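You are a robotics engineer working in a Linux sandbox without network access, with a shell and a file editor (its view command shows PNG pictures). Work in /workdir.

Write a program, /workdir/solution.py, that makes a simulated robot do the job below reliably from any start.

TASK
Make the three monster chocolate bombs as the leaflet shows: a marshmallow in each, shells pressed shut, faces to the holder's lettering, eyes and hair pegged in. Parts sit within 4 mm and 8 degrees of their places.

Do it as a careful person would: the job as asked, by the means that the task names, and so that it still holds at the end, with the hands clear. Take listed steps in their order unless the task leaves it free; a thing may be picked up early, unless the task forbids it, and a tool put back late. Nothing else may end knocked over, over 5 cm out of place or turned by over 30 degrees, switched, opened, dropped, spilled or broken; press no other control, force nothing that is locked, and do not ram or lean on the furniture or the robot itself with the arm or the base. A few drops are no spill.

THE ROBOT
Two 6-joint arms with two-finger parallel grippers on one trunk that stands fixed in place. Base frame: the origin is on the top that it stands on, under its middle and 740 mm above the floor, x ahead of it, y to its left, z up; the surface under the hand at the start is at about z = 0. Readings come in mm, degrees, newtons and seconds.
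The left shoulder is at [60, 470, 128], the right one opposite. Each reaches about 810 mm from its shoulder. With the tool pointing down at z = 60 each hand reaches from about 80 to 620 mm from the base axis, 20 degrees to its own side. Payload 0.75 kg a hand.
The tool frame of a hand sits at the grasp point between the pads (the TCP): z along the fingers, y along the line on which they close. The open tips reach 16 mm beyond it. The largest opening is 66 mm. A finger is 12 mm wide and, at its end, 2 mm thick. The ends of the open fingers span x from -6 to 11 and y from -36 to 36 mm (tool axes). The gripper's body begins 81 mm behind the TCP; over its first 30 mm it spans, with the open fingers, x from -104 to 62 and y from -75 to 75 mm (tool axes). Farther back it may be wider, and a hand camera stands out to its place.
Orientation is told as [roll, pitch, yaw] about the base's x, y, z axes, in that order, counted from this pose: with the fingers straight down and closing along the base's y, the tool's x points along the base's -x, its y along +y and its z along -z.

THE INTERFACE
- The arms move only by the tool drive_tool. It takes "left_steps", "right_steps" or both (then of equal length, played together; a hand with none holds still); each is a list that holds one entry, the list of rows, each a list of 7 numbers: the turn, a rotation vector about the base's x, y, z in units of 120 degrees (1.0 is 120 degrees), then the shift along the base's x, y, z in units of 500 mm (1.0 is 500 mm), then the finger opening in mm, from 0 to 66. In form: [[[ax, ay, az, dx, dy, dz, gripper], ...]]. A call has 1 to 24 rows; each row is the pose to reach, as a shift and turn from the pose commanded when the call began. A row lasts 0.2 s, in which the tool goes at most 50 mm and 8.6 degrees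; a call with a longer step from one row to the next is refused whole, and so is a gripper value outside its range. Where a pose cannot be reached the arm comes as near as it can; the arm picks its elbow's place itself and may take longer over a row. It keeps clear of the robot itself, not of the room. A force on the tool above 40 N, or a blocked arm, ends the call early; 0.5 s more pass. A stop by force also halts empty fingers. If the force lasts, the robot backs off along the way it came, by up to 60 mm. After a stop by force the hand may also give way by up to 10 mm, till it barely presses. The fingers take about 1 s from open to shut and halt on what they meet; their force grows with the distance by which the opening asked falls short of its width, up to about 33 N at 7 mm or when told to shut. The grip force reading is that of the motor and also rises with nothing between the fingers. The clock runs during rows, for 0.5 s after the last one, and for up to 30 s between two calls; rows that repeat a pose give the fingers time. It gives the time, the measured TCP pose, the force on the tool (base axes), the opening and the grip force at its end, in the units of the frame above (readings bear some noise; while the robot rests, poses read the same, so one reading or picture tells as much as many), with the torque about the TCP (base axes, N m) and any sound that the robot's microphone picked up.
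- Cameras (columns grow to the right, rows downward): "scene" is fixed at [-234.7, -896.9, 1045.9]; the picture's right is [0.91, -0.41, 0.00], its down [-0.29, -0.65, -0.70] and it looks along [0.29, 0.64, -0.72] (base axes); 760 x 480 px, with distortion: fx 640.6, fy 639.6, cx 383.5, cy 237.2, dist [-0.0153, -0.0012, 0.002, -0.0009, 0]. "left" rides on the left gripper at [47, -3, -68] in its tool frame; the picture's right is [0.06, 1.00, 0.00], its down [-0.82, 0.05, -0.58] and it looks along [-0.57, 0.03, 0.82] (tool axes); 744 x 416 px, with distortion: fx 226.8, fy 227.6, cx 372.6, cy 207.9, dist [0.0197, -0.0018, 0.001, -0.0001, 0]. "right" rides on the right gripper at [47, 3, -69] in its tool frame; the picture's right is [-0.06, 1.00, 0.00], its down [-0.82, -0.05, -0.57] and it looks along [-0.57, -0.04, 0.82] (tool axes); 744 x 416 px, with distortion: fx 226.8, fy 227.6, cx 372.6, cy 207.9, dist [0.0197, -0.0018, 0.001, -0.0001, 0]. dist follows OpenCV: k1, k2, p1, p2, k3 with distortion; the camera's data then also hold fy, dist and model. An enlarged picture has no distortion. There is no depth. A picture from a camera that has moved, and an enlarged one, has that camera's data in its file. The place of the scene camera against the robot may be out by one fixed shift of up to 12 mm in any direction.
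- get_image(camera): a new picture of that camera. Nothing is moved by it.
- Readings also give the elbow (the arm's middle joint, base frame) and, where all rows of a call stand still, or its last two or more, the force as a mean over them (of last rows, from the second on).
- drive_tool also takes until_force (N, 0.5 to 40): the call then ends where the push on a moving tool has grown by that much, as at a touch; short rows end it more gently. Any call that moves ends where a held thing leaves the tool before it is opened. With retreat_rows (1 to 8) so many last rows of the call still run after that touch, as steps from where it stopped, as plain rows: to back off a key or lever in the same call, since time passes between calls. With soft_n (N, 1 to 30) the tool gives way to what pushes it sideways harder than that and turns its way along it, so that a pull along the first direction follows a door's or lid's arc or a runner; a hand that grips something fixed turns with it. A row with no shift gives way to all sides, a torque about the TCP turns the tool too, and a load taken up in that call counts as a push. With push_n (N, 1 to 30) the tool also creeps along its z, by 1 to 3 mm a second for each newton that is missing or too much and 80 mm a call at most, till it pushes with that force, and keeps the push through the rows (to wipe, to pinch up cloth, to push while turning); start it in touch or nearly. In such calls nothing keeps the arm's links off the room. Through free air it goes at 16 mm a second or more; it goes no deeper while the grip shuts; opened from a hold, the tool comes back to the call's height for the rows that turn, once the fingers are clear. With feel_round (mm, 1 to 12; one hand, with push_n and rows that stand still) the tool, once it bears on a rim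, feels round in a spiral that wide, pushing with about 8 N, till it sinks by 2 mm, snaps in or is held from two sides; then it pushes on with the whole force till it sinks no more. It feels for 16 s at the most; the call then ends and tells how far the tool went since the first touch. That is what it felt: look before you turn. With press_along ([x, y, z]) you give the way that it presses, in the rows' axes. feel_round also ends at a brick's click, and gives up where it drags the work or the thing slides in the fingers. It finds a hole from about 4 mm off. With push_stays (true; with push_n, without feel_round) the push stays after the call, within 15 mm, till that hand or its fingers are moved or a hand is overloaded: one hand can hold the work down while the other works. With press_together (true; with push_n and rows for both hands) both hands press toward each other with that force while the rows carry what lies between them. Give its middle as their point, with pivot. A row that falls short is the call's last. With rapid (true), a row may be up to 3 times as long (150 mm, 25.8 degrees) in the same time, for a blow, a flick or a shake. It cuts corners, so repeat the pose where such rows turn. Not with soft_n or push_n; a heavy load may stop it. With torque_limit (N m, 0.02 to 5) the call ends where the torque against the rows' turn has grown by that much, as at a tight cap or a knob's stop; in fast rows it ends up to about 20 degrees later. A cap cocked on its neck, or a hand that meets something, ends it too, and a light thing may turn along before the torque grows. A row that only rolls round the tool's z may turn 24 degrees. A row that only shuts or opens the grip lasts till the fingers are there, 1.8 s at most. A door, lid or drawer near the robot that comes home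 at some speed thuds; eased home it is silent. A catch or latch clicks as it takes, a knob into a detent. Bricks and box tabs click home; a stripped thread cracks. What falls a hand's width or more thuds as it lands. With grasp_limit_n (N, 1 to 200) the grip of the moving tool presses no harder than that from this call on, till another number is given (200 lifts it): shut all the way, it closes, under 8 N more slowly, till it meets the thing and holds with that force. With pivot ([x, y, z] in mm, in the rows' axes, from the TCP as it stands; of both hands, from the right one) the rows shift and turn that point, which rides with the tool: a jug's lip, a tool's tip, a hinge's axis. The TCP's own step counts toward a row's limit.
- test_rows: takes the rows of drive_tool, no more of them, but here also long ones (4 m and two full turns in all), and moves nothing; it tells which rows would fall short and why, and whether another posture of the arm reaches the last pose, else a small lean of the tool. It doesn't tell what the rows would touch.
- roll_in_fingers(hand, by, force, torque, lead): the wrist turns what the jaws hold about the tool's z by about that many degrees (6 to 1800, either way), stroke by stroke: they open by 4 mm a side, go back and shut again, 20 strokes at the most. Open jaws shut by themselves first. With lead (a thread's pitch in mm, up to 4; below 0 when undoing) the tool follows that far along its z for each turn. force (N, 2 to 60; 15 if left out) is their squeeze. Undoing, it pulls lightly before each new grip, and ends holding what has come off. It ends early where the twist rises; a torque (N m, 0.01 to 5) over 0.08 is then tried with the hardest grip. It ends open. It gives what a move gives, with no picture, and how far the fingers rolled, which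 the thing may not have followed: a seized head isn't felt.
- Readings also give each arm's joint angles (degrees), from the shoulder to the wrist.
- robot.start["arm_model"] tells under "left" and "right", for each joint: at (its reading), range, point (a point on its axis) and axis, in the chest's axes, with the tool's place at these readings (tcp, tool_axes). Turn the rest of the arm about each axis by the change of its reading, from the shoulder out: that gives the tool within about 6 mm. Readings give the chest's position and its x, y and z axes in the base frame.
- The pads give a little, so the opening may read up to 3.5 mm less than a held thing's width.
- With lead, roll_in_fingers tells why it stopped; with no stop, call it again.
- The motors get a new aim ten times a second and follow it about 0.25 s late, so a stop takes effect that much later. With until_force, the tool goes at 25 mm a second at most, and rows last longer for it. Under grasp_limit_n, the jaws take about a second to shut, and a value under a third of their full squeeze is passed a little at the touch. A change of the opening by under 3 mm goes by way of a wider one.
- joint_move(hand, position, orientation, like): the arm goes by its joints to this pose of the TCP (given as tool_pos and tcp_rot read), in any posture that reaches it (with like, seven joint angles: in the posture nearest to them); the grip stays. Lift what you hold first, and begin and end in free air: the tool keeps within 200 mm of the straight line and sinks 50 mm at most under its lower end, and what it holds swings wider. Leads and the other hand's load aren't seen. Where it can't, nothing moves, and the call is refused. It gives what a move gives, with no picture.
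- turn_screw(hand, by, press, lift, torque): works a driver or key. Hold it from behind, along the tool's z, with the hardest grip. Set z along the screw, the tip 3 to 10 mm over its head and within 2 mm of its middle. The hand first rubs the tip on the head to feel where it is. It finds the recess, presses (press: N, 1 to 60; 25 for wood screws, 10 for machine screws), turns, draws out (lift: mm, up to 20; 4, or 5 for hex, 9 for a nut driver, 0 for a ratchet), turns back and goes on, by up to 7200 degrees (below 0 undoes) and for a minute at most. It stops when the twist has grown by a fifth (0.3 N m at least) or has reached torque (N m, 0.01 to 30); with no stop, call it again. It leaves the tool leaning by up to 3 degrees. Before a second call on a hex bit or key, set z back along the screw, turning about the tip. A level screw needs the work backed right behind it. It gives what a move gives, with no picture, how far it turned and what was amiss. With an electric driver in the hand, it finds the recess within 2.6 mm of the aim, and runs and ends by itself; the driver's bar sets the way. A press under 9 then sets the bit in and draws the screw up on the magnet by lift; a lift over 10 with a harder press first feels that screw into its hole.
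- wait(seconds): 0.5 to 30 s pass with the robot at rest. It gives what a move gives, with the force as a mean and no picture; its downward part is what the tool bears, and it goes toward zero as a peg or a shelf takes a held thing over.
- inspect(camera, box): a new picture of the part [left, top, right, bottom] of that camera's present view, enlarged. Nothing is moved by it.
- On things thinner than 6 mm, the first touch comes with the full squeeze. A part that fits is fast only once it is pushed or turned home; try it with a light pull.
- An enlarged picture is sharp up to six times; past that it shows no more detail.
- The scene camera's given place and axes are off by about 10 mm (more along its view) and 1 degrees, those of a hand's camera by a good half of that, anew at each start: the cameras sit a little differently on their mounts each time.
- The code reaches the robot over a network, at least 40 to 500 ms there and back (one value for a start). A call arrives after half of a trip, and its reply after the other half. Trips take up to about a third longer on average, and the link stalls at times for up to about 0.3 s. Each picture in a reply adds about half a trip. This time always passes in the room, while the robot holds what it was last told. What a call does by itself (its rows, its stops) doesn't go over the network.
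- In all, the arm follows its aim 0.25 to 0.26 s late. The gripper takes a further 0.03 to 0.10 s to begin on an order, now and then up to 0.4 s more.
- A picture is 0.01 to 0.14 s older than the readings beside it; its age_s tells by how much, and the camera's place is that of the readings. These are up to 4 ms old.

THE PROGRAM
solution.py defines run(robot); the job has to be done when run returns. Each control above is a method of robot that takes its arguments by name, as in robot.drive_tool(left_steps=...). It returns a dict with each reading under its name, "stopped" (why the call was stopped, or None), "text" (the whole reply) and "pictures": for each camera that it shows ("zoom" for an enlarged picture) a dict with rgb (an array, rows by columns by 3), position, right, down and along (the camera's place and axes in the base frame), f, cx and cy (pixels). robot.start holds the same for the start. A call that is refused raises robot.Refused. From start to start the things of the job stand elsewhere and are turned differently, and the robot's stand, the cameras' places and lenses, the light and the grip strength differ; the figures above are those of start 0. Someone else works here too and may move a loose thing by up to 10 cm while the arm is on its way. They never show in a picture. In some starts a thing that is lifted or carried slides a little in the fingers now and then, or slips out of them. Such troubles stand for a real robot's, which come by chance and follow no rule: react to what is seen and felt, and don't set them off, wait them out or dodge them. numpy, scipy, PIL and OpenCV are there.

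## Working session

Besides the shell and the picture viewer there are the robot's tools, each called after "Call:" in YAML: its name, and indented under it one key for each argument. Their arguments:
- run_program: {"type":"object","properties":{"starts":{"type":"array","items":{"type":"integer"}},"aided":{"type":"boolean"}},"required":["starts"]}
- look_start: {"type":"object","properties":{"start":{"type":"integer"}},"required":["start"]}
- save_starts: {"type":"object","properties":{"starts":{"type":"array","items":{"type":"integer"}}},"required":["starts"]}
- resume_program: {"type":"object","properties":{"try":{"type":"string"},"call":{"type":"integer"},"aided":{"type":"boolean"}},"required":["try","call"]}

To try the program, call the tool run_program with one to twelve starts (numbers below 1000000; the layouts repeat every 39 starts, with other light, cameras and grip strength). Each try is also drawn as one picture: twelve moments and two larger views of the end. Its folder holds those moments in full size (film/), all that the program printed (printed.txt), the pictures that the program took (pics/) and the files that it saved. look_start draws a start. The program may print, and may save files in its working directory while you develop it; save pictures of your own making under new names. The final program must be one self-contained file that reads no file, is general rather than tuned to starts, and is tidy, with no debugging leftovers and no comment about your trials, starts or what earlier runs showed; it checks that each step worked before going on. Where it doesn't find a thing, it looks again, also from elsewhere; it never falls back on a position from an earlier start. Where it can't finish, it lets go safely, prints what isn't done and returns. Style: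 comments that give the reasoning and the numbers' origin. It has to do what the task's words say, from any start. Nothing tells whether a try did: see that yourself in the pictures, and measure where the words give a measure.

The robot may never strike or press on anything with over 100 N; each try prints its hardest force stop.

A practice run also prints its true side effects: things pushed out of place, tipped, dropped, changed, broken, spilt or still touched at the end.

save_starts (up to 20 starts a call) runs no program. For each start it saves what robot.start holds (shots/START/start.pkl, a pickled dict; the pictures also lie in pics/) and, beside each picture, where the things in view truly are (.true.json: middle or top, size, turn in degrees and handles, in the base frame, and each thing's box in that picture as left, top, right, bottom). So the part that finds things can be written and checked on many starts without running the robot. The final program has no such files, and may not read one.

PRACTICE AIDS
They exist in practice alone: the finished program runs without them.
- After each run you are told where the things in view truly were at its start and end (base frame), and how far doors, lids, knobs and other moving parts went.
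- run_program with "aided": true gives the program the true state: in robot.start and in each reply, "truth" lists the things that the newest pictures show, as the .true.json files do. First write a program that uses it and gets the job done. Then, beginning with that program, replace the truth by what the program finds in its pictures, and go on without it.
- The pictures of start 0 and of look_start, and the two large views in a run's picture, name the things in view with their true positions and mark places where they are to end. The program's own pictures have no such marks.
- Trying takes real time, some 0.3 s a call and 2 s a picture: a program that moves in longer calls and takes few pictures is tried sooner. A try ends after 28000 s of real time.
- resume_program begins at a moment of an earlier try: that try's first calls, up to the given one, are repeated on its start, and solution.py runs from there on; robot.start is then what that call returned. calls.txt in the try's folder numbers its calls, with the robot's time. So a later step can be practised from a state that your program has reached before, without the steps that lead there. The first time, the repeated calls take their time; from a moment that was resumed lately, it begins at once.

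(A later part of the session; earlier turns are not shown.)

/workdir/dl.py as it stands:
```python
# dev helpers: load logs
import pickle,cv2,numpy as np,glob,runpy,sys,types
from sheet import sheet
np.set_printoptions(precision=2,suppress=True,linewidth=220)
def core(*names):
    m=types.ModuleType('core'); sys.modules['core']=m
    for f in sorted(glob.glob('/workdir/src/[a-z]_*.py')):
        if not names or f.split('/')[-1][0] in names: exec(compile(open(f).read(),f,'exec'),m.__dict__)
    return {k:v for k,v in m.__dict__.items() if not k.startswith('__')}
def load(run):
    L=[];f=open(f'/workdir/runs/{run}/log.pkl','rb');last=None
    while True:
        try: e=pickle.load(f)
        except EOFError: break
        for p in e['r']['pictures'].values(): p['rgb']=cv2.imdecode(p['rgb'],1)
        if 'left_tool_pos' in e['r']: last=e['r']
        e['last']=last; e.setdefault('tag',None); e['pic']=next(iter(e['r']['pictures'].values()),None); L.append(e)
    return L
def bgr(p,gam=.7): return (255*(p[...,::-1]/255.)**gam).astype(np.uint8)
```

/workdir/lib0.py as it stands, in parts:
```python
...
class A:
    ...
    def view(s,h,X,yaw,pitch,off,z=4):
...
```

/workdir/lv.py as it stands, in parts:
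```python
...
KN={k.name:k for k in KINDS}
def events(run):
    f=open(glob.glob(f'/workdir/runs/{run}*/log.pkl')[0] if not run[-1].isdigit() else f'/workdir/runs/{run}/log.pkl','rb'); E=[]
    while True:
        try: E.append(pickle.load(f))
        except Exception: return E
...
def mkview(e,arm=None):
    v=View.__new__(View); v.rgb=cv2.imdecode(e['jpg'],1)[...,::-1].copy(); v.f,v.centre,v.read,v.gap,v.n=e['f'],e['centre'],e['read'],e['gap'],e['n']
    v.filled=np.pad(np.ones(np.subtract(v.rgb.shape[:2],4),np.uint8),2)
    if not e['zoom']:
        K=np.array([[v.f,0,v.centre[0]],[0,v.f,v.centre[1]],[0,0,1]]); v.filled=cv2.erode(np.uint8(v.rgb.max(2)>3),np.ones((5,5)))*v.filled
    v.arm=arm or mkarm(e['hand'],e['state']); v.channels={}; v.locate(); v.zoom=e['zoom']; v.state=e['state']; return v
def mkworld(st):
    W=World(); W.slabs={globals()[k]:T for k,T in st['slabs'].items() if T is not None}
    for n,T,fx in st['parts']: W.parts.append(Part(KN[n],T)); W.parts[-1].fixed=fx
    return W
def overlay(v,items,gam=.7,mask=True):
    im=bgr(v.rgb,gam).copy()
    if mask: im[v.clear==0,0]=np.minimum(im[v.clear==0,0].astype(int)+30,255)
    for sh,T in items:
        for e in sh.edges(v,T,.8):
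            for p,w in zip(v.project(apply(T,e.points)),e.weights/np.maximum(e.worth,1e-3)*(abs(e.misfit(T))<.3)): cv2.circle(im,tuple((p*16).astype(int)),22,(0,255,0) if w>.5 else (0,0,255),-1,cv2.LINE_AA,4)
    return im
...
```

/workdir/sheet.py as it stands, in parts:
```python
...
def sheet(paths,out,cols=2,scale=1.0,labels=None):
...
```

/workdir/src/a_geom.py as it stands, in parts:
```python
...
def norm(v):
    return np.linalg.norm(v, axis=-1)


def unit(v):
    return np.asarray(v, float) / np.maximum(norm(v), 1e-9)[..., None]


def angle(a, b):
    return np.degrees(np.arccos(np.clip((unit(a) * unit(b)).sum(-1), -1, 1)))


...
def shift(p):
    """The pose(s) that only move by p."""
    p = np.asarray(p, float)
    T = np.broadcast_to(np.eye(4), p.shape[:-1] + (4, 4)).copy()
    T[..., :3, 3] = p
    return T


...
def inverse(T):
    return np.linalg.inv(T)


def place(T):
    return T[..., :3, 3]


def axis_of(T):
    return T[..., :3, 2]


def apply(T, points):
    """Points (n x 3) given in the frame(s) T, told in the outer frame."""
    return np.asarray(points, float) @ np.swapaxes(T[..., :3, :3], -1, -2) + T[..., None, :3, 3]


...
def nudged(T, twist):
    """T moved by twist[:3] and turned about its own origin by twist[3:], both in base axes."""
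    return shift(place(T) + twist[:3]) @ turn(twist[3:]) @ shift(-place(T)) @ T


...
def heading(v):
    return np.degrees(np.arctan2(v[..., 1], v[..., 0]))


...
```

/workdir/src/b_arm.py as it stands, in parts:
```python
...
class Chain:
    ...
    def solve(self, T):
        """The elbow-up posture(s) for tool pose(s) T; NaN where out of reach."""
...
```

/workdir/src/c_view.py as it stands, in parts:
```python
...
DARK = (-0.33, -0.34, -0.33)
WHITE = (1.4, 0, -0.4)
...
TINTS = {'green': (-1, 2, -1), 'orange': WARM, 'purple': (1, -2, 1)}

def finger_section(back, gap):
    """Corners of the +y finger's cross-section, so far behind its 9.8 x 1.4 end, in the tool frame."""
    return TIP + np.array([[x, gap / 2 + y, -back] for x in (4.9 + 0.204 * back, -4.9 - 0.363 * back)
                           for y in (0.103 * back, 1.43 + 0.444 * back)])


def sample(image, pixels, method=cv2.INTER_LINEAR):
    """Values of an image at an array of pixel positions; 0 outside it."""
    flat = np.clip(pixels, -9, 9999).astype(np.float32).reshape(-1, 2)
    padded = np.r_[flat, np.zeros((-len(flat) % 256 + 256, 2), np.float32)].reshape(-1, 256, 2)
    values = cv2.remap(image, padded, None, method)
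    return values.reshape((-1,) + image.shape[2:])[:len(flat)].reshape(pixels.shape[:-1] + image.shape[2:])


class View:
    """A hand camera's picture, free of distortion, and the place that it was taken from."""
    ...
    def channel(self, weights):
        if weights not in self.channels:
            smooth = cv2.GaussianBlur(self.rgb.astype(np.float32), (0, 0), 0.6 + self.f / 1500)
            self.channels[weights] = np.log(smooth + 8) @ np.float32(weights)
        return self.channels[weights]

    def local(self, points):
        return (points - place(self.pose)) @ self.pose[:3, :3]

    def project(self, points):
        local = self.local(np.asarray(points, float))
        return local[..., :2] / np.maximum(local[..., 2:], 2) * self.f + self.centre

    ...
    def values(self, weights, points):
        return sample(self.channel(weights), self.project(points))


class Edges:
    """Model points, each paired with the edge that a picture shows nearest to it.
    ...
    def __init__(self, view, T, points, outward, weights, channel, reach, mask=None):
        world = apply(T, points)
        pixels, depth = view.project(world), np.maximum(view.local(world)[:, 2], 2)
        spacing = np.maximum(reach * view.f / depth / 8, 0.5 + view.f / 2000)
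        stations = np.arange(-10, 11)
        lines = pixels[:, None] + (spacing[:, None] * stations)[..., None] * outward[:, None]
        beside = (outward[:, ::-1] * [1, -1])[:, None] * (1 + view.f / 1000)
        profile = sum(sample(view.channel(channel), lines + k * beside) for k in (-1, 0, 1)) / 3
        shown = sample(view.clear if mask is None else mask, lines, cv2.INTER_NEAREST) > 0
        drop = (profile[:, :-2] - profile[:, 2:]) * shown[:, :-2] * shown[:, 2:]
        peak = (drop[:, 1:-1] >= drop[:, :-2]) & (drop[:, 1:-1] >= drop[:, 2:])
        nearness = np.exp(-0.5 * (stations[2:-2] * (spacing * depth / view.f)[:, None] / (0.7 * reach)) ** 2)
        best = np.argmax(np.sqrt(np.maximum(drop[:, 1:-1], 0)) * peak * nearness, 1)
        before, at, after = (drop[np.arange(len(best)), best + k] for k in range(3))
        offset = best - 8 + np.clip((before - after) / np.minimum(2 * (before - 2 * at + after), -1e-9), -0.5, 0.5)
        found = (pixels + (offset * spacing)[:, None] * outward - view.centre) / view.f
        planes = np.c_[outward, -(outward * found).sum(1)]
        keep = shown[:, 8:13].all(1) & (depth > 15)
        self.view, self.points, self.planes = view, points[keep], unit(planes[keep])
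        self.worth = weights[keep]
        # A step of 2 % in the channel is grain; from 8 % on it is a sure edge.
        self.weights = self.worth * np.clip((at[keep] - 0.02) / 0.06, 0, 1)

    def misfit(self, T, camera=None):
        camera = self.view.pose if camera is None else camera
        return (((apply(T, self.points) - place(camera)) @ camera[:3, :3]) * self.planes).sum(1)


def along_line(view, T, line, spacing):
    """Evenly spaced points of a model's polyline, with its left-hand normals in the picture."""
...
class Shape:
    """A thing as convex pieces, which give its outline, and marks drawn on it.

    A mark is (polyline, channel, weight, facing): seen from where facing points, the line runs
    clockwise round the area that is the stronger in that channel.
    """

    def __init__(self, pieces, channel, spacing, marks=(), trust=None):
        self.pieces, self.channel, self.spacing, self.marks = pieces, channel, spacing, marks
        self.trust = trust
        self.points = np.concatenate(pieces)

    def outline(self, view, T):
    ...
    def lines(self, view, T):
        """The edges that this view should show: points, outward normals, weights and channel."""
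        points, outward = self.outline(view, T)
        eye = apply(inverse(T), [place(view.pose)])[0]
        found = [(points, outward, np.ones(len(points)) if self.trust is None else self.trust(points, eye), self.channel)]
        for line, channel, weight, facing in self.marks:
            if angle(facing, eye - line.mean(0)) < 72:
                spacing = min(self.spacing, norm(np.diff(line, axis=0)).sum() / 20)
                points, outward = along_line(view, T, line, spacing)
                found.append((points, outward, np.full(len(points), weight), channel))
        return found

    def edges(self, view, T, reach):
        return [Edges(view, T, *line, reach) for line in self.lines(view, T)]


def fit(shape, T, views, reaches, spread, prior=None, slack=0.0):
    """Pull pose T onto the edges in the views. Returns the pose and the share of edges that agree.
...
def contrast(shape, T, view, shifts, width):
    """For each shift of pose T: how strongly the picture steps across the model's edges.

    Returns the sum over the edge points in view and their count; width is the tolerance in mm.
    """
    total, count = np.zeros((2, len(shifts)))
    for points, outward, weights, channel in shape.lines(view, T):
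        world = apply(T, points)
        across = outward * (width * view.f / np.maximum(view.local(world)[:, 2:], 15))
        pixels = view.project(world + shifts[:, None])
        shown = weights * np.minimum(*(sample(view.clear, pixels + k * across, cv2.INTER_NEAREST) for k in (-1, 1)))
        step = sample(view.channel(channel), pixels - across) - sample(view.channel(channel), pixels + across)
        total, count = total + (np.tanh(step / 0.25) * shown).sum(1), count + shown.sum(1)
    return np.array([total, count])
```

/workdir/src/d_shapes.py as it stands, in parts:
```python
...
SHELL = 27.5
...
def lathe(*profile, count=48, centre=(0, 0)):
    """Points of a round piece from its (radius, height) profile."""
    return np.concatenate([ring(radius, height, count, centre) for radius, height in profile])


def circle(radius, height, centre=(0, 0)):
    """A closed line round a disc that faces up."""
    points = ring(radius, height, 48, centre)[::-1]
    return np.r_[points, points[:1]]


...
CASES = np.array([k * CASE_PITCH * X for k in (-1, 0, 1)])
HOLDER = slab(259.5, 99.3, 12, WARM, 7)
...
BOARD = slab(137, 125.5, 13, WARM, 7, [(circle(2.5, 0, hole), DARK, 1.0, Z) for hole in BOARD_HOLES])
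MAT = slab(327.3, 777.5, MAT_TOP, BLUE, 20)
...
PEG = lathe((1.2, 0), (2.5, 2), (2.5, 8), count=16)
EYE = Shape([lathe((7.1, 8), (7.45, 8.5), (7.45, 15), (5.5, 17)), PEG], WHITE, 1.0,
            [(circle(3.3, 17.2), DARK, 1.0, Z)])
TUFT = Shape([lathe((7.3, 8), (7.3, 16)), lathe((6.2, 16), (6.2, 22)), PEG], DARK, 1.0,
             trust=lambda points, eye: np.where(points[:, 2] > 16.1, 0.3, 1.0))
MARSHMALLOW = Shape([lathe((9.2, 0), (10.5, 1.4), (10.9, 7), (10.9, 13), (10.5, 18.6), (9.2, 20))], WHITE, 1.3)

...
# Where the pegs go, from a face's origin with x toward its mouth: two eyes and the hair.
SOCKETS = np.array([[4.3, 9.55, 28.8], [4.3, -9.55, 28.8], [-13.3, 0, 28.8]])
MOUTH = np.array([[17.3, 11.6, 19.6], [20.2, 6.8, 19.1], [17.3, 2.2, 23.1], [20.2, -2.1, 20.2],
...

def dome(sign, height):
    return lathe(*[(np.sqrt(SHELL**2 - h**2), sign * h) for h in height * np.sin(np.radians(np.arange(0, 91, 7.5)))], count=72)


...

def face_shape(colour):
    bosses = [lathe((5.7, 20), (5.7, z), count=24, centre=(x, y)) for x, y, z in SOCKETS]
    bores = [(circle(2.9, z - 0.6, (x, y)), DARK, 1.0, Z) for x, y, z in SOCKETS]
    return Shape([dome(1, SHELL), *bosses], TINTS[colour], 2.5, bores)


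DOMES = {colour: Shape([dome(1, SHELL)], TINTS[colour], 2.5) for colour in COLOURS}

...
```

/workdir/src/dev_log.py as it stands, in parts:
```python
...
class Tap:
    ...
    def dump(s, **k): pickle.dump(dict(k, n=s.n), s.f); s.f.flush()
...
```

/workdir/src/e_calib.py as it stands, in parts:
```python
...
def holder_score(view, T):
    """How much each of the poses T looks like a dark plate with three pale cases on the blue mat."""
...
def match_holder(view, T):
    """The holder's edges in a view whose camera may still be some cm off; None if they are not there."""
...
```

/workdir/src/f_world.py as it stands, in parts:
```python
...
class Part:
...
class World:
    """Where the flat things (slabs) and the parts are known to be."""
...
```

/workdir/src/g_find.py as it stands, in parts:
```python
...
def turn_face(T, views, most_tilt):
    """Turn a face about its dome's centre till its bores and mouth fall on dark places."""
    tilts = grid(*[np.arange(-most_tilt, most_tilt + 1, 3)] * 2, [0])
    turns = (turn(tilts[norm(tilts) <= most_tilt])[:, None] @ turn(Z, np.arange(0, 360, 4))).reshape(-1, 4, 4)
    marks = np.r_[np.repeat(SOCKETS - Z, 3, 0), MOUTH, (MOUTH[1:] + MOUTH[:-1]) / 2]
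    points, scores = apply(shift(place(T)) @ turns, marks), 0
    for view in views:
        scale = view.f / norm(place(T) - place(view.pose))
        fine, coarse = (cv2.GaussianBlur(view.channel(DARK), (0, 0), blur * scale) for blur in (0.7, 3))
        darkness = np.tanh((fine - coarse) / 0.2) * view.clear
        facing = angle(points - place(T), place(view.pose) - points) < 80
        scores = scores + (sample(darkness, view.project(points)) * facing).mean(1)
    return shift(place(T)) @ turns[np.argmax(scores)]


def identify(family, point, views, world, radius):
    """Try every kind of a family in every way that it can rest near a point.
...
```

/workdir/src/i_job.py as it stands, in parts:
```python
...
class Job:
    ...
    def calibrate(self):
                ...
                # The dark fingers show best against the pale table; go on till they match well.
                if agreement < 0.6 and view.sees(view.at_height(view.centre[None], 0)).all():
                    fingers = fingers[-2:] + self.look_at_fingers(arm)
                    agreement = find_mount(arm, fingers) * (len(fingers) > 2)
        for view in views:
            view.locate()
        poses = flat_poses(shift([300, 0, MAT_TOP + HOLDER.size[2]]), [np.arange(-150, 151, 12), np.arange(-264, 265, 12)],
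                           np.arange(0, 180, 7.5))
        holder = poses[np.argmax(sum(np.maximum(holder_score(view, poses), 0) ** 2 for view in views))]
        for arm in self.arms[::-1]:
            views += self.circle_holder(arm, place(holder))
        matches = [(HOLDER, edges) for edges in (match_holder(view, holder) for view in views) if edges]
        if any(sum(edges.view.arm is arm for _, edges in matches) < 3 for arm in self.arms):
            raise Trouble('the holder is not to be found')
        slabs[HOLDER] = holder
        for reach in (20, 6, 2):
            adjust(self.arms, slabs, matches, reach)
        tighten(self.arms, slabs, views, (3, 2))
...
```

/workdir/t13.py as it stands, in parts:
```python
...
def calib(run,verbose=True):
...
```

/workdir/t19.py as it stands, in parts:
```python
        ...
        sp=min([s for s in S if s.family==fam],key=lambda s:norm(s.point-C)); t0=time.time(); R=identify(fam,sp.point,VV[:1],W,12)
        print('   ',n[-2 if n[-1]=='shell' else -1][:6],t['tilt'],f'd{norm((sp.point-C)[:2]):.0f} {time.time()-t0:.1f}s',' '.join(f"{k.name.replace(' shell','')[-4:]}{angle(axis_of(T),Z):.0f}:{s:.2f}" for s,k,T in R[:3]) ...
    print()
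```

```bash
cd /workdir; cat > t24.py <<'EOF'
from t17 import *
import lv
out=[]
def pack(v): return dict(jpg=cv2.imencode('.jpg',v.rgb[...,::-1],[1,95,cv2.IMWRITE_JPEG_SAMPLING_FACTOR,cv2.IMWRITE_JPEG_SAMPLING_FACTOR_444])[1],f=v.f,centre=v.centre,pose=v.pose,clear=np.packbits(v.clear),shape=v.clear.shape)
for run in RUNS:
    L,A,P=calib(run,False); G={}
    for e in L:
        if e['tag']=='part' and 'view' in e: G.setdefault(tuple(e['extra']['centre']),(e['extra'],[]))[1].append(e['view'])
    for t,V in G.values():
        out.append(dict(run=run,name=t['name'],tilt=t['tilt'],C=apply(P['truth'],[t['centre']])[0],views=[pack(v) for v in V],slabs=dict(HOLDER=P[HOLDER],MAT=P[MAT],BOARD=P[BOARD])))
pickle.dump(out,open('bench13.pkl','wb')); print(len(out)); 
from collections import Counter
print(Counter((o['name'],o['tilt'],len(o['views'])) for o in out))
EOF
time python3 t24.py
```

```text
43
Counter({('pegged candy eye', 0, 2): 7, ('pegged candy eye', 180, 2): 6, ('orange bottom shell', 0, 2): 4, ('green bottom shell', 0, 2): 4, ('purple bottom shell', 0, 2): 3, ('hair tuft', 0, 2): 3, ('large marshmallow', 0, 2): 3, ('large marshmallow', 90, 2): 2, ('hair tuft', 180, 2): 2, ('pegged candy eye', 0, 1): 2, ('pegged candy eye', 90, 2): 1, ('hair tuft', 90, 2): 1, ('purple bottom shell', 35, 2): 1, ('purple bottom shell', 36, 1): 1, ('pegged candy eye', 123, 2): 1, ('large marshmallow', 0, 1): 1, ('pegged candy eye', 52, 2): 1})
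real	0m4.061s
user	0m4.476s
sys	0m0.622s
```

```bash
cd /workdir; cat > t25.py <<'EOF'
from lv import *
E=events('014_start9'); VE={e['n']:e for e in E if e['what']=='view'}
C=[]
for e in E:
    if e['what']=='identify' and 'face' in e['result'][0][1]: C.append((e['views'][-1],e['result'][0][1],e['result'][0][2]))
    if e['what'] in('follow','hold') and 'face' in e['kind']: C.append((e['view'],e['kind'],e['pose']))
C=[(mkview(VE[n]),KN[k],T) for n,k,T in C]
if __name__=='__main__':
    ims=[]
    g=np.stack(np.meshgrid(np.arange(-28,28,.14),np.arange(28,-28,-.14)),-1); P=np.concatenate([g,np.sqrt(np.maximum(27.8**2-(g**2).sum(-1,keepdims=True),0))],-1)
    for v,k,T in C:
        T,a=fit(k.shape,T,[v],(2,1.5,1,.7),np.array([3,3,3,5,5,8.]))
        im=bgr(sample(v.rgb,v.project(apply(T,P.reshape(-1,3)).reshape(P.shape))),.7).copy()
        for x in range(-20,21,10):
            p=int((x+28)/.14); cv2.line(im,(p,0),(p,400),(255,255,255),1); cv2.line(im,(0,p),(400,p),(255,255,255),1)
        ims.append(im); print(v.n,round(a,2),unit(apply(inverse(T),[place(v.pose)])[0]))
    sheet(ims,'v/s1.png',4,.85,[c[0].n for c in C])
EOF
python3 t25.py
```

```text
87 0.79 [ 0.3  -0.29  0.91]
89 0.75 [0.36 0.21 0.91]
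91 0.78 [-0.36  0.15  0.92]
95 0.77 [-0.4   0.03  0.92]
296 0.86 [-0.08 -0.24  0.97]
303 0.59 [-0.11 -0.4   0.91]
318 0.61 [-0.1  -0.31  0.95]
320 0.78 [ 0.15 -0.1   0.98]
328 0.8 [ 0.2  -0.18  0.96]
343 0.63 [ 0.12 -0.13  0.98]
```

View /workdir/v/s1.png

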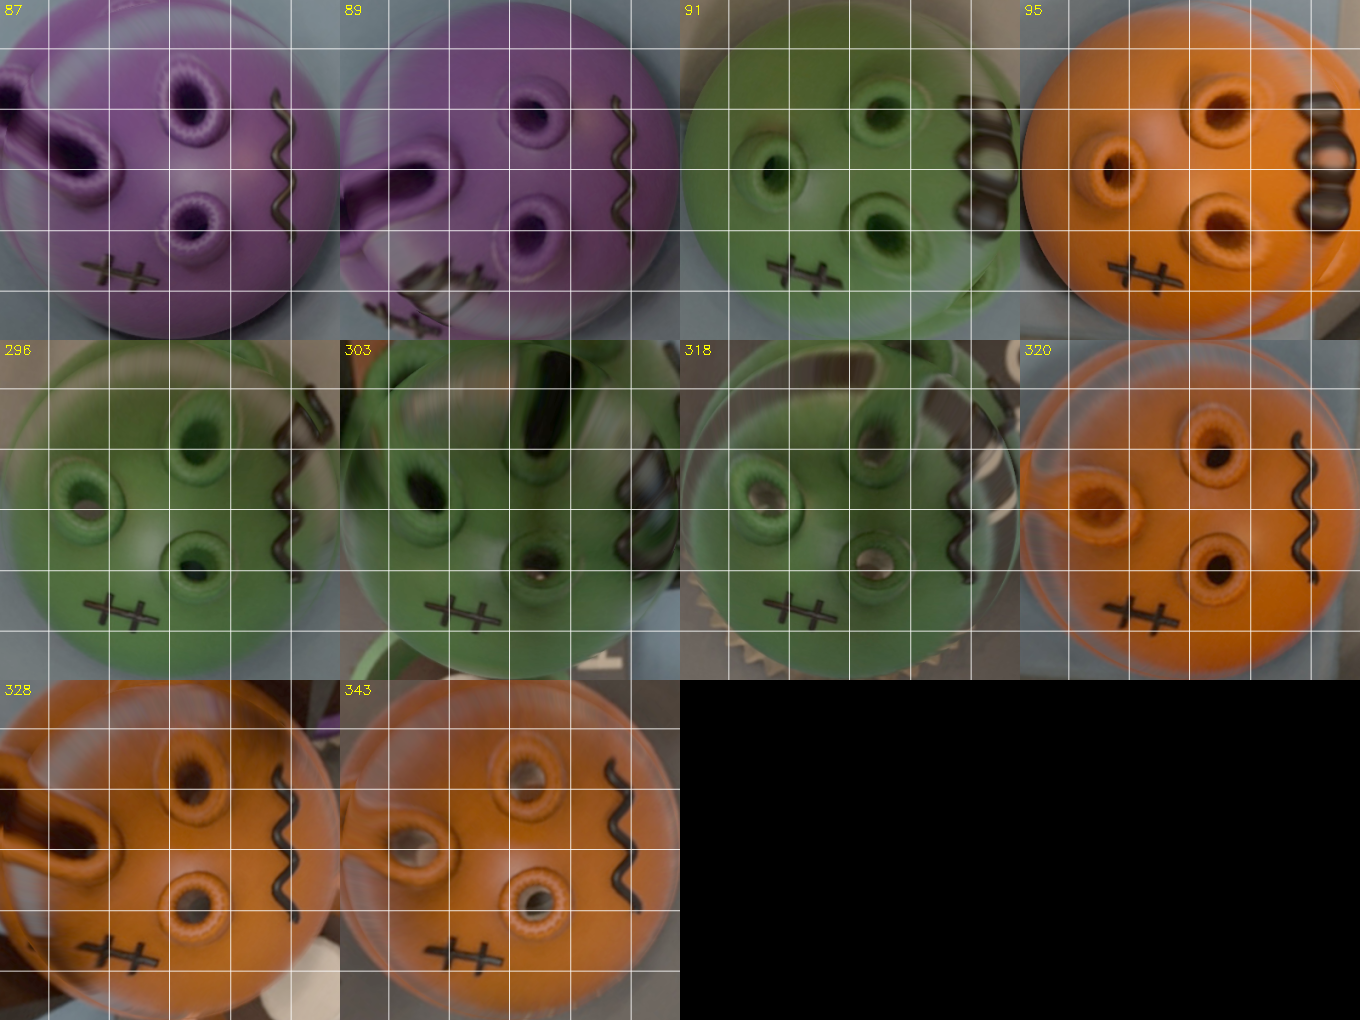

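```bash
cd /workdir; python3 - <<'EOF'
import re
s=open('src/c_view.py').read()
old=s[s.index("        for line, channel, weight, facing in self.marks:"):s.index("        return found\n\n    def edges")]
new='''        for line, channel, weight, facing in self.marks:
            spacing = min(self.spacing, norm(np.diff(line, axis=0)).sum() / 20)
            points, outward = along_line(view, T, line, spacing)
            seen = angle(points if facing is None else facing, eye - points) < 72
            if seen.any():
                found.append((points[seen], outward[seen], np.full(seen.sum(), weight), channel))
'''
s=s.replace(old,new).replace("clockwise round the area that is the stronger in that channel.","clockwise round the area that is the stronger in that channel. With no facing it lies on a\n    ball about the origin.")
open('src/c_view.py','w').write(s)
EOF
cat > t26.py <<'EOF'
from t25 import *
def on_dome(p,R): p=np.array(p,float); return np.c_[p,np.sqrt(R**2-(p**2).sum(1))]
def stroke(line,half):
    side=half*unit(np.cross(np.gradient(line,axis=0),line)); return [line-side,(line+side)[::-1]]
def model(p,colour,bores=True):
    a,b,y0,L,R,half=p[:6]; y=np.linspace(12,-11.5,40)
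    paths=[on_dome(np.c_[a-b*np.cos(2*np.pi*(y-y0)/L),y],R)]+[on_dome(np.linspace(p[6+4*i:8+4*i],p[8+4*i:10+4*i],6),R) for i in range(3)]
    S=np.array([[p[18],p[19],p[21]],[p[18],-p[19],p[21]],[p[20],0,p[22]]])
    marks=[(l,DARK,w,None) for path,w in zip(paths,(1,.6,.25,.25)) for l in stroke(path,half)]
    if bores: marks+=[(circle(p[24], z - p[25], (x, y)), DARK, .5, Z) for x, y, z in S]
    return Shape([dome(1,SHELL)]+[lathe((p[23],20),(p[23],z),count=24,centre=(x,y)) for x,y,z in S],TINTS[colour],2.5,marks)
p=np.array([18.9,1.55,11.4,9.2,27.8,.8, -14,-15.9,-1.9,-18.5, -9.4,-14.5,-10.4,-19, -4.4,-15.6,-5.4,-20.3, 4.3,9.55,-13.3,28.8,28.8,5.7,2.9,.6])
sig=np.array([1,.5,1,.5,.5,.3]+[.4]*12+[.01,.5,.7,.7,.7,.4,.4,1]); p0=p.copy()
Ts=[T for v,k,T in C]; dark=[v.n not in(318,343,328) for v,k,T in C]
def res(p,Ts,pl):
    out=[]
    for (v,k,_),T,d,es in zip(C,Ts,dark,pl):
        sh=model(p,k.family,d); r=[]
        # distance of found edge pixels from the model's projected lines
        curves=[v.project(apply(T,l)) for l,_,_,_ in sh.marks]
        pts,outw=sh.outline(v,T); curves=[(v.project(apply(T,pts)),outw)]+[(v.project(apply(T,q)),o) for q,o in (along_line(v,T,l,.1) for l,_,_,_ in sh.marks)]
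        for i,pix,w in es:
            q,o=curves[i]; j=norm(pix[:,None]-q).argmin(1); r.append(((pix-q[j])*o[j]).sum(1)*v.local(place(T)+20*Z)[2]/v.f*w)
        out.append(np.concatenate(r))
    return np.concatenate(out)
for it,reach in enumerate((1.5,1,.8,.6,.6)):
    pl=[]
    for n,((v,k,_),d) in enumerate(zip(C,dark)):
        sh=model(p,k.family,d); Ts[n],a=fit(sh,Ts[n],[v],(2,1.5,1,.7)[min(it,3):],np.array([3,3,3,5,5,8.])); es=[]
        for i,line in enumerate([None]+list(sh.marks)):
            if line is None: L=sh.lines(v,Ts[n])[0]
            else:
                q,o=along_line(v,Ts[n],line[0],.7); eye=apply(inverse(Ts[n]),[place(v.pose)])[0]; s=angle(q if line[3] is None else line[3],eye-q)<68
                if s.sum()<2: continue
                L=(q[s],o[s],np.full(s.sum(),line[2]),DARK)
            e=Edges(v,Ts[n],*L,reach); loc=v.local(apply(Ts[n],e.points)); loc=loc-e.misfit(Ts[n])[:,None]*e.planes
            if len(loc): es.append((i,loc[:,:2]/loc[:,2:]*v.f+v.centre,e.weights))
        pl.append(es)
        if it==4: print(v.n,round(a,2),place(Ts[n]),angle(axis_of(Ts[n]),Z).round(1),heading(Ts[n][:3,0]).round(1))
    N=len(p); r0=res(p,Ts,pl); J=[]
    for i in range(N): J.append((res(p+.03*np.eye(N)[i],Ts,pl)-r0)/.03)
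    for n in range(len(Ts)):
        for i in range(6): J.append((res(p,[nudged(T,.03*np.eye(6)[i]) if m==n else T for m,T in enumerate(Ts)],pl)-r0)/.03)
    J=np.clip(np.array(J).T,-3,3); w=1/(1+(r0/.25)**2)/.25**2; S=np.diag(1/np.r_[sig,np.tile([2,2,2,3,3,3],len(Ts))]**2)
    st=-np.linalg.solve(J.T@(J*w[:,None])+S,J.T@(w*r0)+S@np.r_[p-p0,np.zeros(6*len(Ts))]); p=p+st[:N]; Ts=[nudged(T,st[N+6*n:N+6*n+6]) for n,T in enumerate(Ts)]
    print(np.median(abs(r0)).round(3),p)
sheet([overlay(v,[(model(p,k.family,d),T)])[:,150:600] for (v,k,_),T,d in list(zip(C,Ts,dark))[4:]],'v/s1.png',3,1)
EOF
time python3 t26.py
```

```text
0.104 [ 18.81   1.5   11.16   8.97  28.     0.87 -13.96 -15.61  -1.89 -18.49  -9.58 -14.46 -10.78 -18.92  -4.57 -15.56  -5.78 -20.22   4.3    9.51 -13.24  28.37  28.45   5.61   2.85   0.14]
0.079 [ 18.77   1.49  11.06   8.84  28.19   0.9  -13.93 -15.54  -1.89 -18.47  -9.6  -14.45 -10.82 -18.89  -4.58 -15.55  -5.82 -20.19   4.3    9.5  -13.19  28.39  28.45   5.55   2.85  -0.03]
0.074 [ 18.77   1.49  11.01   8.81  28.26   0.91 -13.91 -15.5   -1.89 -18.47  -9.58 -14.45 -10.83 -18.88  -4.56 -15.55  -5.83 -20.18   4.3    9.49 -13.16  28.24  28.34   5.59   2.85  -0.23]
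0.073 [ 18.77   1.49  11.01   8.81  28.29   0.92 -13.91 -15.51  -1.9  -18.49  -9.59 -14.45 -10.83 -18.88  -4.56 -15.55  -5.8  -20.19   4.3    9.5  -13.17  28.24  28.35   5.57   2.85  -0.23]
87 0.79 [401.33 250.02  16.82] 0.4 117.1
89 0.77 [402.08 251.41  16.88] 0.6 117.1
91 0.73 [359.54 393.58  16.6 ] 1.5 7.9
95 0.71 [160.35 366.65  16.37] 0.7 -175.4
296 0.8 [357.38 393.33  17.36] 1.4 8.1
303 0.62 [283.1  -30.47  82.44] 0.7 3.4
318 0.69 [275.57 -65.31  50.79] 2.5 4.4
320 0.79 [160.74 368.07  16.92] 0.5 -175.6
328 0.84 [244.31  40.33  80.7 ] 0.3 6.3
343 0.84 [270.28  18.04  48.77] 0.9 13.5
0.074 [ 18.76   1.49  11.01   8.8   28.36   0.92 -13.9  -15.49  -1.89 -18.46  -9.58 -14.45 -10.83 -18.88  -4.57 -15.55  -5.79 -20.2    4.3    9.49 -13.15  28.28  28.4    5.57   2.85  -0.28]
real	0m17.715s
user	0m18.263s
sys	0m0.106s
```

View /workdir/v/s1.png

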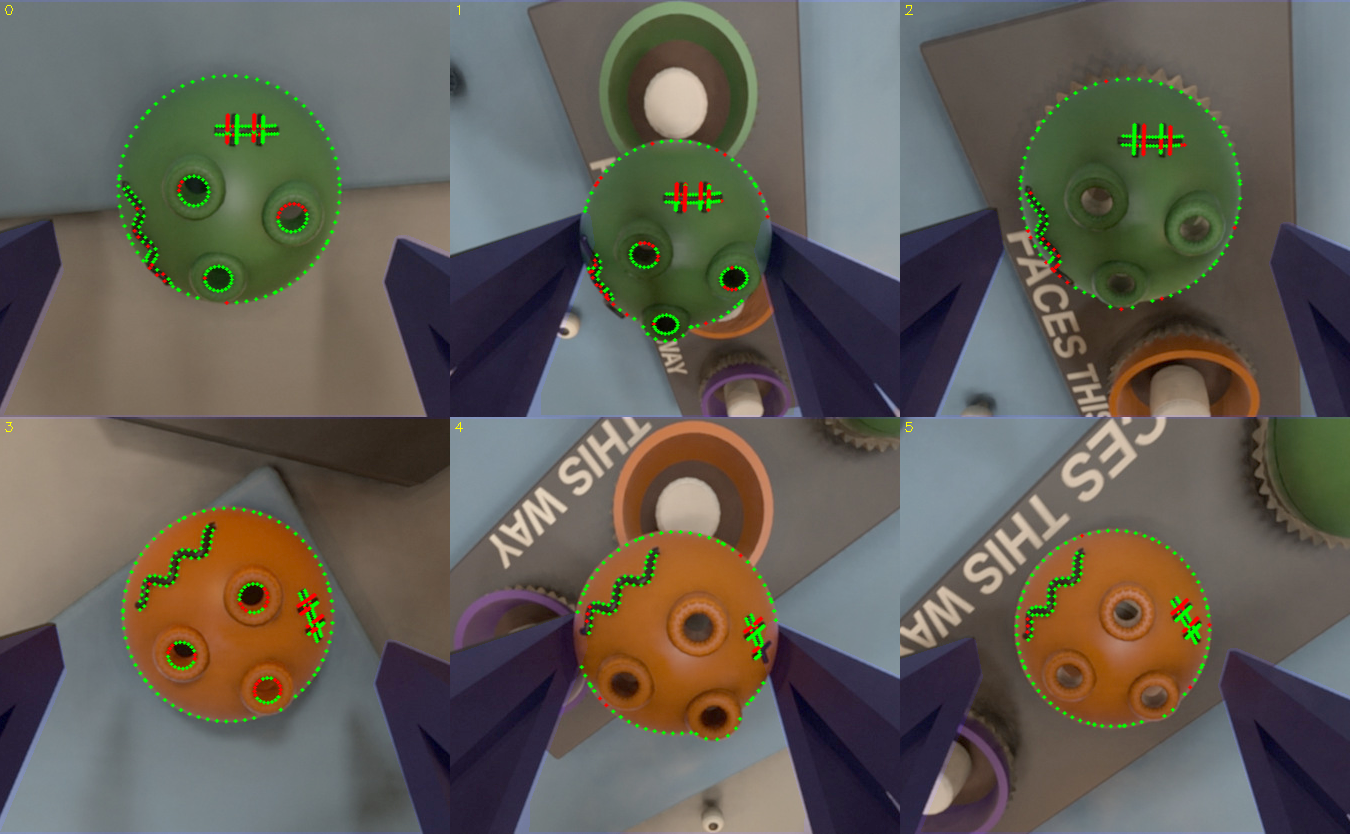

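```bash
cd /workdir; rm -f src/exp1.py; python3 - <<'EOF'
def sub(path, old, new, count=1):
    s=open(path).read(); assert old in s, (path, old[:60]); open(path,'w').write(s.replace(old,new,count))
def between(path,a,b,new):
    s=open(path).read(); i=s.index(a); j=s.index(b,i) if b else len(s); open(path,'w').write(s[:i]+new+s[j:])

between('src/d_shapes.py',"SOCKETS = ","def dome(",'''SOCKETS = np.array([[4.3, 9.5, 28.4], [4.3, -9.5, 28.4], [-13.2, 0, 28.4]])


def on_dome(x, y):
    """The middle of a line of icing on a face, given as seen from above."""
    return np.c_[x, y, np.sqrt((SHELL + 0.8) ** 2 - x**2 - y**2)]


def stroke(line, half_width, weight):
    """The two edges of a dark line on a face, as marks."""
    side = half_width * unit(np.cross(np.gradient(line, axis=0), line))
    return [(edge, DARK, weight, None) for edge in (line - side, (line + side)[::-1])]


MOUTH = on_dome(18.76 - 1.5 * np.cos(np.linspace(0, 5 * np.pi, 41)), np.linspace(11, -11, 41))
SCAR = on_dome(np.linspace(-13.9, -1.9, 9), np.linspace(-15.5, -18.5, 9))
STITCHES = [on_dome(np.linspace(x, x - 1.25, 4), np.linspace(y, y - 4.5, 4)) for x, y in ((-9.6, -14.45), (-4.55, -15.6))]


''')
between('src/d_shapes.py',"def face_shape","DOMES =",'''def face_shape(colour):
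    bosses = [lathe((5.6, 20), (5.6, z), count=24, centre=(x, y)) for x, y, z in SOCKETS]
    icing = stroke(MOUTH, 0.9, 1.0) + stroke(SCAR, 0.7, 0.6) + [mark for line in STITCHES for mark in stroke(line, 0.65, 0.15)]
    return Shape([dome(1, SHELL), *bosses], TINTS[colour], 2.5, icing)


''')
sub('src/g_find.py',"marks = np.r_[np.repeat(SOCKETS - Z, 3, 0), MOUTH, (MOUTH[1:] + MOUTH[:-1]) / 2]","marks = np.r_[np.repeat(SOCKETS - 0.6 * Z, 2, 0), MOUTH[::4], SCAR[1::2]]")
sub('src/g_find.py',"till its bores and mouth fall","till its bores, mouth and scar fall")
sub('src/i_job.py',"        holder = poses[np.argmax(sum(np.maximum(holder_score(view, poses), 0) ** 2 for view in views))]\n",
"""        guess = poses[np.argmax(sum(np.maximum(holder_score(view, poses), 0) ** 2 for view in views))]
        # The cases repeat, so that guess can be one case off; the plate's outline tells.
        holder = max(guess @ shift(CASES[[1, 0, 2]]), key=lambda T: sum(bool(match_holder(view, T)) for view in views))
""")
EOF
cat > t27.py <<'EOF'
from lv import *
B=pickle.load(open('bench13.pkl','rb'))
def bview(d):
    v=View.__new__(View); v.rgb=cv2.imdecode(d['jpg'],1)[...,::-1].copy(); v.f,v.centre,v.pose=d['f'],d['centre'],d['pose']; v.clear=np.unpackbits(d['clear']).reshape(d['shape']); v.channels={}; return v
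def crop(v,T,sh,size,out=220,r=.8,dots=True):
    c=v.project(apply(T,[sh.points.mean(0)]))[0]; d=v.local(place(T))[2]; h=size*v.f/d; k=out/(2*h)
    im=cv2.warpAffine(bgr(v.rgb),np.array([[k,0,out/2-k*c[0]],[0,k,out/2-k*c[1]]]),(out,out),flags=cv2.INTER_CUBIC)
    for e in sh.edges(v,T,r) if dots else []:
        for p,w in zip((v.project(apply(T,e.points))-c)*k+out/2,e.weights/np.maximum(e.worth,1e-3)*(abs(e.misfit(T))<.3)): cv2.circle(im,tuple((p*16).astype(int)),16,(0,255,0) if w>.5 else (0,0,255),-1,cv2.LINE_AA,4)
    return im
if __name__=='__main__':
    E=events('014_start9'); VE={e['n']:e for e in E if e['what']=='view'}; ims=[];lab=[]
    for e in E:
        if e['what']=='identify' and e['n'] in (83,105,114,119,124,136,210):
            s,k,T=e['result'][0]
            for n in e['views']: ims.append(crop(mkview(VE[n]),T,KN[k].shape,15)); lab.append(f'{n} {s:.2f}')
    sheet(ims,'v/s1.png',6,1,lab)
EOF
python3 t27.py
```

```text
(no output)
```

View /workdir/v/s1.png

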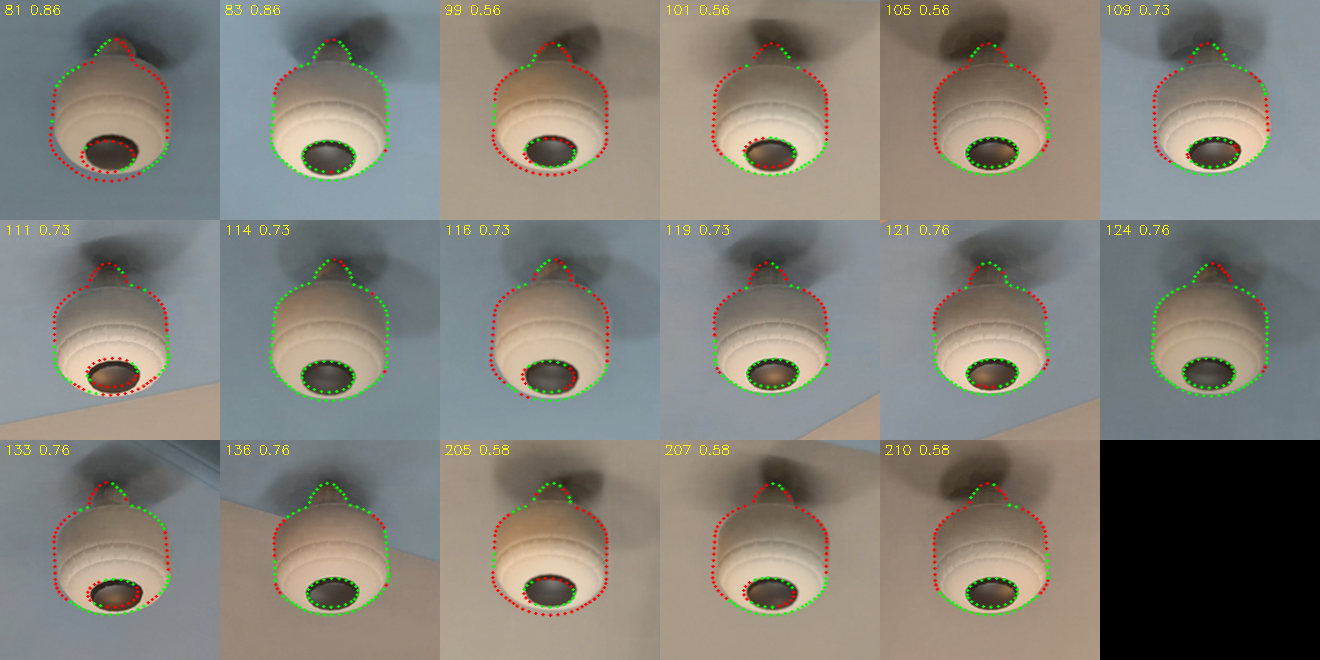

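```bash
cd /workdir; cat > ed.py <<'EOF'
def sub(path, old, new, count=1):
    s=open(path).read(); assert old in s, (path, old[:60]); open(path,'w').write(s.replace(old,new,count))
def between(path,a,b,new):
    s=open(path).read(); i=s.index(a); j=s.index(b,i) if b else len(s); open(path,'w').write(s[:i]+new+s[j:])
EOF
python3 - <<'EOF'
from ed import *
sub('src/c_view.py',"\n\ndef finger_section",'''# A white part is lighter than the ground where lit and darker where shaded, so any change counts.
ANY = ((0.58, 0, 0), (0, 0.58, 0), (0, 0, 0.58))


def step_between(inner, outer, channel):
    return norm(inner - outer) if channel is ANY else inner - outer


def finger_section''')
sub('src/c_view.py',"drop = (profile[:, :-2] - profile[:, 2:]) * shown","drop = step_between(profile[:, :-2], profile[:, 2:], channel) * shown")
sub('src/c_view.py',"step = sample(view.channel(channel), pixels - across) - sample(view.channel(channel), pixels + across)","step = step_between(*(sample(view.channel(channel), pixels + k * across) for k in (-1, 1)), channel)")
sub('src/d_shapes.py',"PEG], WHITE, 1.0,\n            [(circle(3.3, 17.2), DARK, 1.0, Z)])","PEG], ANY, 1.0,\n            [(circle(3.5, 17.1), DARK, 1.0, Z)])")
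sub('src/d_shapes.py',"(9.2, 20))], WHITE, 1.3)","(9.2, 20))], ANY, 1.3)")
EOF
cat > t28.py <<'EOF'
from t27 import *
import time
def fmt(R): return ' '.join(f"{k.name.replace(' shell','')[-4:]}{angle(axis_of(T),Z):.0f}:{s:.2f}" for s,k,T in R[:3])
ims=[];lab=[]
for b in B:
    n=b['name'].split(); fam=n[0] if n[-1]=='shell' else 'dark' if n[-1]=='tuft' else 'white'
    if fam not in sys.argv[1:]: continue
    W=World(); W.slabs={globals()[k]:T for k,T in b['slabs'].items()}; V=[bview(d) for d in b['views']]
    R1=identify(fam,b['C']+[2,-3,0],V[:1],W,10.5); R=identify(fam,b['C']+[2,-3,0],V,W,10.5)
    print(n[-1][:4],b['tilt'],'|',fmt(R1),'|',fmt(R),(Part(*R[0][1:]).centre-b['C']).round(1))
    if b['tilt']: ims+=[crop(v,R[0][2],R[0][1].shape,17) for v in V]; lab+=[f"{b['tilt']} {R[0][0]:.2f}"]*len(V)
E=events('014_start9'); VE={e['n']:e for e in E if e['what']=='view'}
for e in E:
    if e['what']=='identify' and e['family'] in sys.argv[1:] and (e['n']<250 or e['n'] in (363,367,371,375,383)):
        print(e['n'],len(e['views']),fmt(identify(e['family'],e['point'],[mkview(VE[n]) for n in e['views']],mkworld(VE[e['views'][-1]]['state']),10.5)))
sheet(ims,'v/s1.png',6,1,lab)
EOF
time python3 t28.py white
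```

```text
mars 90 | llow90:0.96 eye74:0.33 llow0:0.31 | llow90:0.91 llow0:0.33 eye124:0.27 [-0.4  1.7 -0.2]
eye 90 | eye89:0.91 eye110:0.74 eye180:0.36 | eye89:0.86 eye110:0.59 eye180:0.42 [-3.9 -0.  -0.7]
eye 180 | eye180:0.96 eye124:0.73 eye0:0.63 | eye180:0.91 eye0:0.68 eye128:0.61 [ 1.2  0.6 -0.3]
eye 180 | eye180:0.89 eye128:0.70 eye0:0.68 | eye180:0.88 eye129:0.65 eye0:0.63 [-1.  -0.2 -0.3]
eye 180 | eye180:0.99 eye125:0.72 eye0:0.61 | eye180:0.92 eye0:0.71 eye130:0.67 [-0.  -0.1 -0.2]
eye 0 | eye0:0.96 eye127:0.79 eye72:0.46 | eye0:0.96 eye127:0.79 eye72:0.46 [ 0.3  0.1 -0.9]
eye 180 | eye180:0.77 eye126:0.67 eye98:0.55 | eye180:0.84 eye0:0.60 eye125:0.54 [-0.3  0.9  0.1]
eye 0 | eye0:0.90 eye125:0.67 eye102:0.55 | eye0:0.89 eye120:0.47 eye94:0.35 [-0.2  0.3 -0.4]
eye 0 | eye0:0.96 eye127:0.65 eye97:0.52 | eye0:0.96 eye128:0.52 eye180:0.49 [-0.3  0.1 -0.7]
mars 0 | llow0:0.98 llow90:0.35 | llow0:0.96 llow93:0.29 [-0.1  0.2  0.7]
mars 90 | llow90:0.98 llow0:0.40 eye67:0.31 | llow90:0.99 llow0:0.37 [-0.7 -0.5 -0.2]
eye 0 | eye0:0.90 eye129:0.88 eye180:0.57 | eye0:0.91 eye125:0.74 eye180:0.43 [-0.5  0.1 -0.4]
eye 0 | eye0:0.83 eye130:0.68 eye98:0.56 | eye0:0.85 eye129:0.47 eye180:0.36 [ 0.5  0.3 -0.2]
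eye 123 | eye119:0.65 eye180:0.57 eye100:0.55 | eye123:0.82 eye85:0.61 eye180:0.50 [-0.7  1.   0.2]
eye 180 | eye180:0.73 eye131:0.62 eye93:0.57 | eye180:0.35 eye133:0.31 eye93:0.28 [ 1.  -0.9 -0.6]
eye 0 | eye0:0.90 eye92:0.60 eye126:0.52 | eye0:0.83 eye86:0.38 eye125:0.38 [-0.3  0.3  0.1]
mars 0 | llow0:0.93 llow76:0.54 | llow1:0.96 llow92:0.26 [-0.3  0.3 -0.1]
mars 0 | llow0:0.99 llow94:0.62 | llow0:0.99 llow94:0.62 [ 0.  -1.9  0. ]
eye 52 | eye54:0.91 eye129:0.86 eye180:0.62 | eye53:0.85 eye127:0.64 eye180:0.51 [-5.1 -0.9  0.6]
eye 0 | eye0:0.98 eye125:0.77 eye95:0.48 | eye0:0.98 eye125:0.77 eye95:0.48 [-3.7 -2.4 -0.7]
mars 0 | llow0:0.99 llow90:0.43 | llow0:0.99 llow90:0.36 [-3.7 -1.2  0.7]
eye 0 | eye0:0.96 eye127:0.58 eye98:0.45 | eye0:0.95 eye180:0.45 eye126:0.40 [-1.9  0.7 -0.9]
eye 180 | eye180:0.94 eye126:0.82 eye0:0.62 | eye180:0.94 eye0:0.73 eye126:0.65 [ 0.1  0.4 -0.5]
eye 0 | eye0:0.99 eye126:0.75 eye37:0.53 | eye0:0.98 eye129:0.70 eye101:0.47 [-0.   0.1 -0.9]
81 1 eye0:0.88 eye122:0.81 eye102:0.39
83 2 eye0:0.86 eye92:0.39 eye125:0.32
99 1 eye0:0.82 eye120:0.76 eye104:0.53
101 2 eye0:0.78 eye49:0.33 eye96:0.30
105 3 eye0:0.79 eye54:0.30 eye125:0.28
109 1 eye0:0.85 eye81:0.84 eye121:0.76
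111 2 eye0:0.84 eye120:0.48 eye53:0.29
114 3 eye0:0.84 eye87:0.34 eye121:0.34
116 1 eye0:0.82 eye121:0.76 eye104:0.52
119 2 eye0:0.80 eye124:0.35 eye180:0.33
121 1 eye0:0.85 eye79:0.81 eye120:0.75
124 2 eye0:0.87 eye84:0.40 eye126:0.30
131 1 llow0:0.98 llow87:0.64 eye122:0.44
133 1 eye77:0.87 eye0:0.85 eye121:0.76
136 2 eye0:0.84 eye127:0.46 eye57:0.41
138 1 llow0:0.97 llow100:0.70 eye90:0.37
142 1 llow0:0.89 llow86:0.66 eye119:0.38
205 1 eye0:0.80 eye121:0.78 eye105:0.55
207 2 eye0:0.78 eye56:0.31 eye180:0.28
210 3 eye0:0.78 eye125:0.41 eye180:0.29
363 2 llow88:0.17 eye93:0.14 eye122:0.13
367 2 eye128:0.17 llow84:0.16 eye180:0.11
371 2 eye129:0.22 llow90:0.18 eye57:0.13
375 2 eye49:0.20 eye93:0.19 eye0:0.17
383 2 eye129:0.21 llow92:0.17 eye90:0.15
real	0m19.277s
user	0m19.117s
sys	0m0.267s
```

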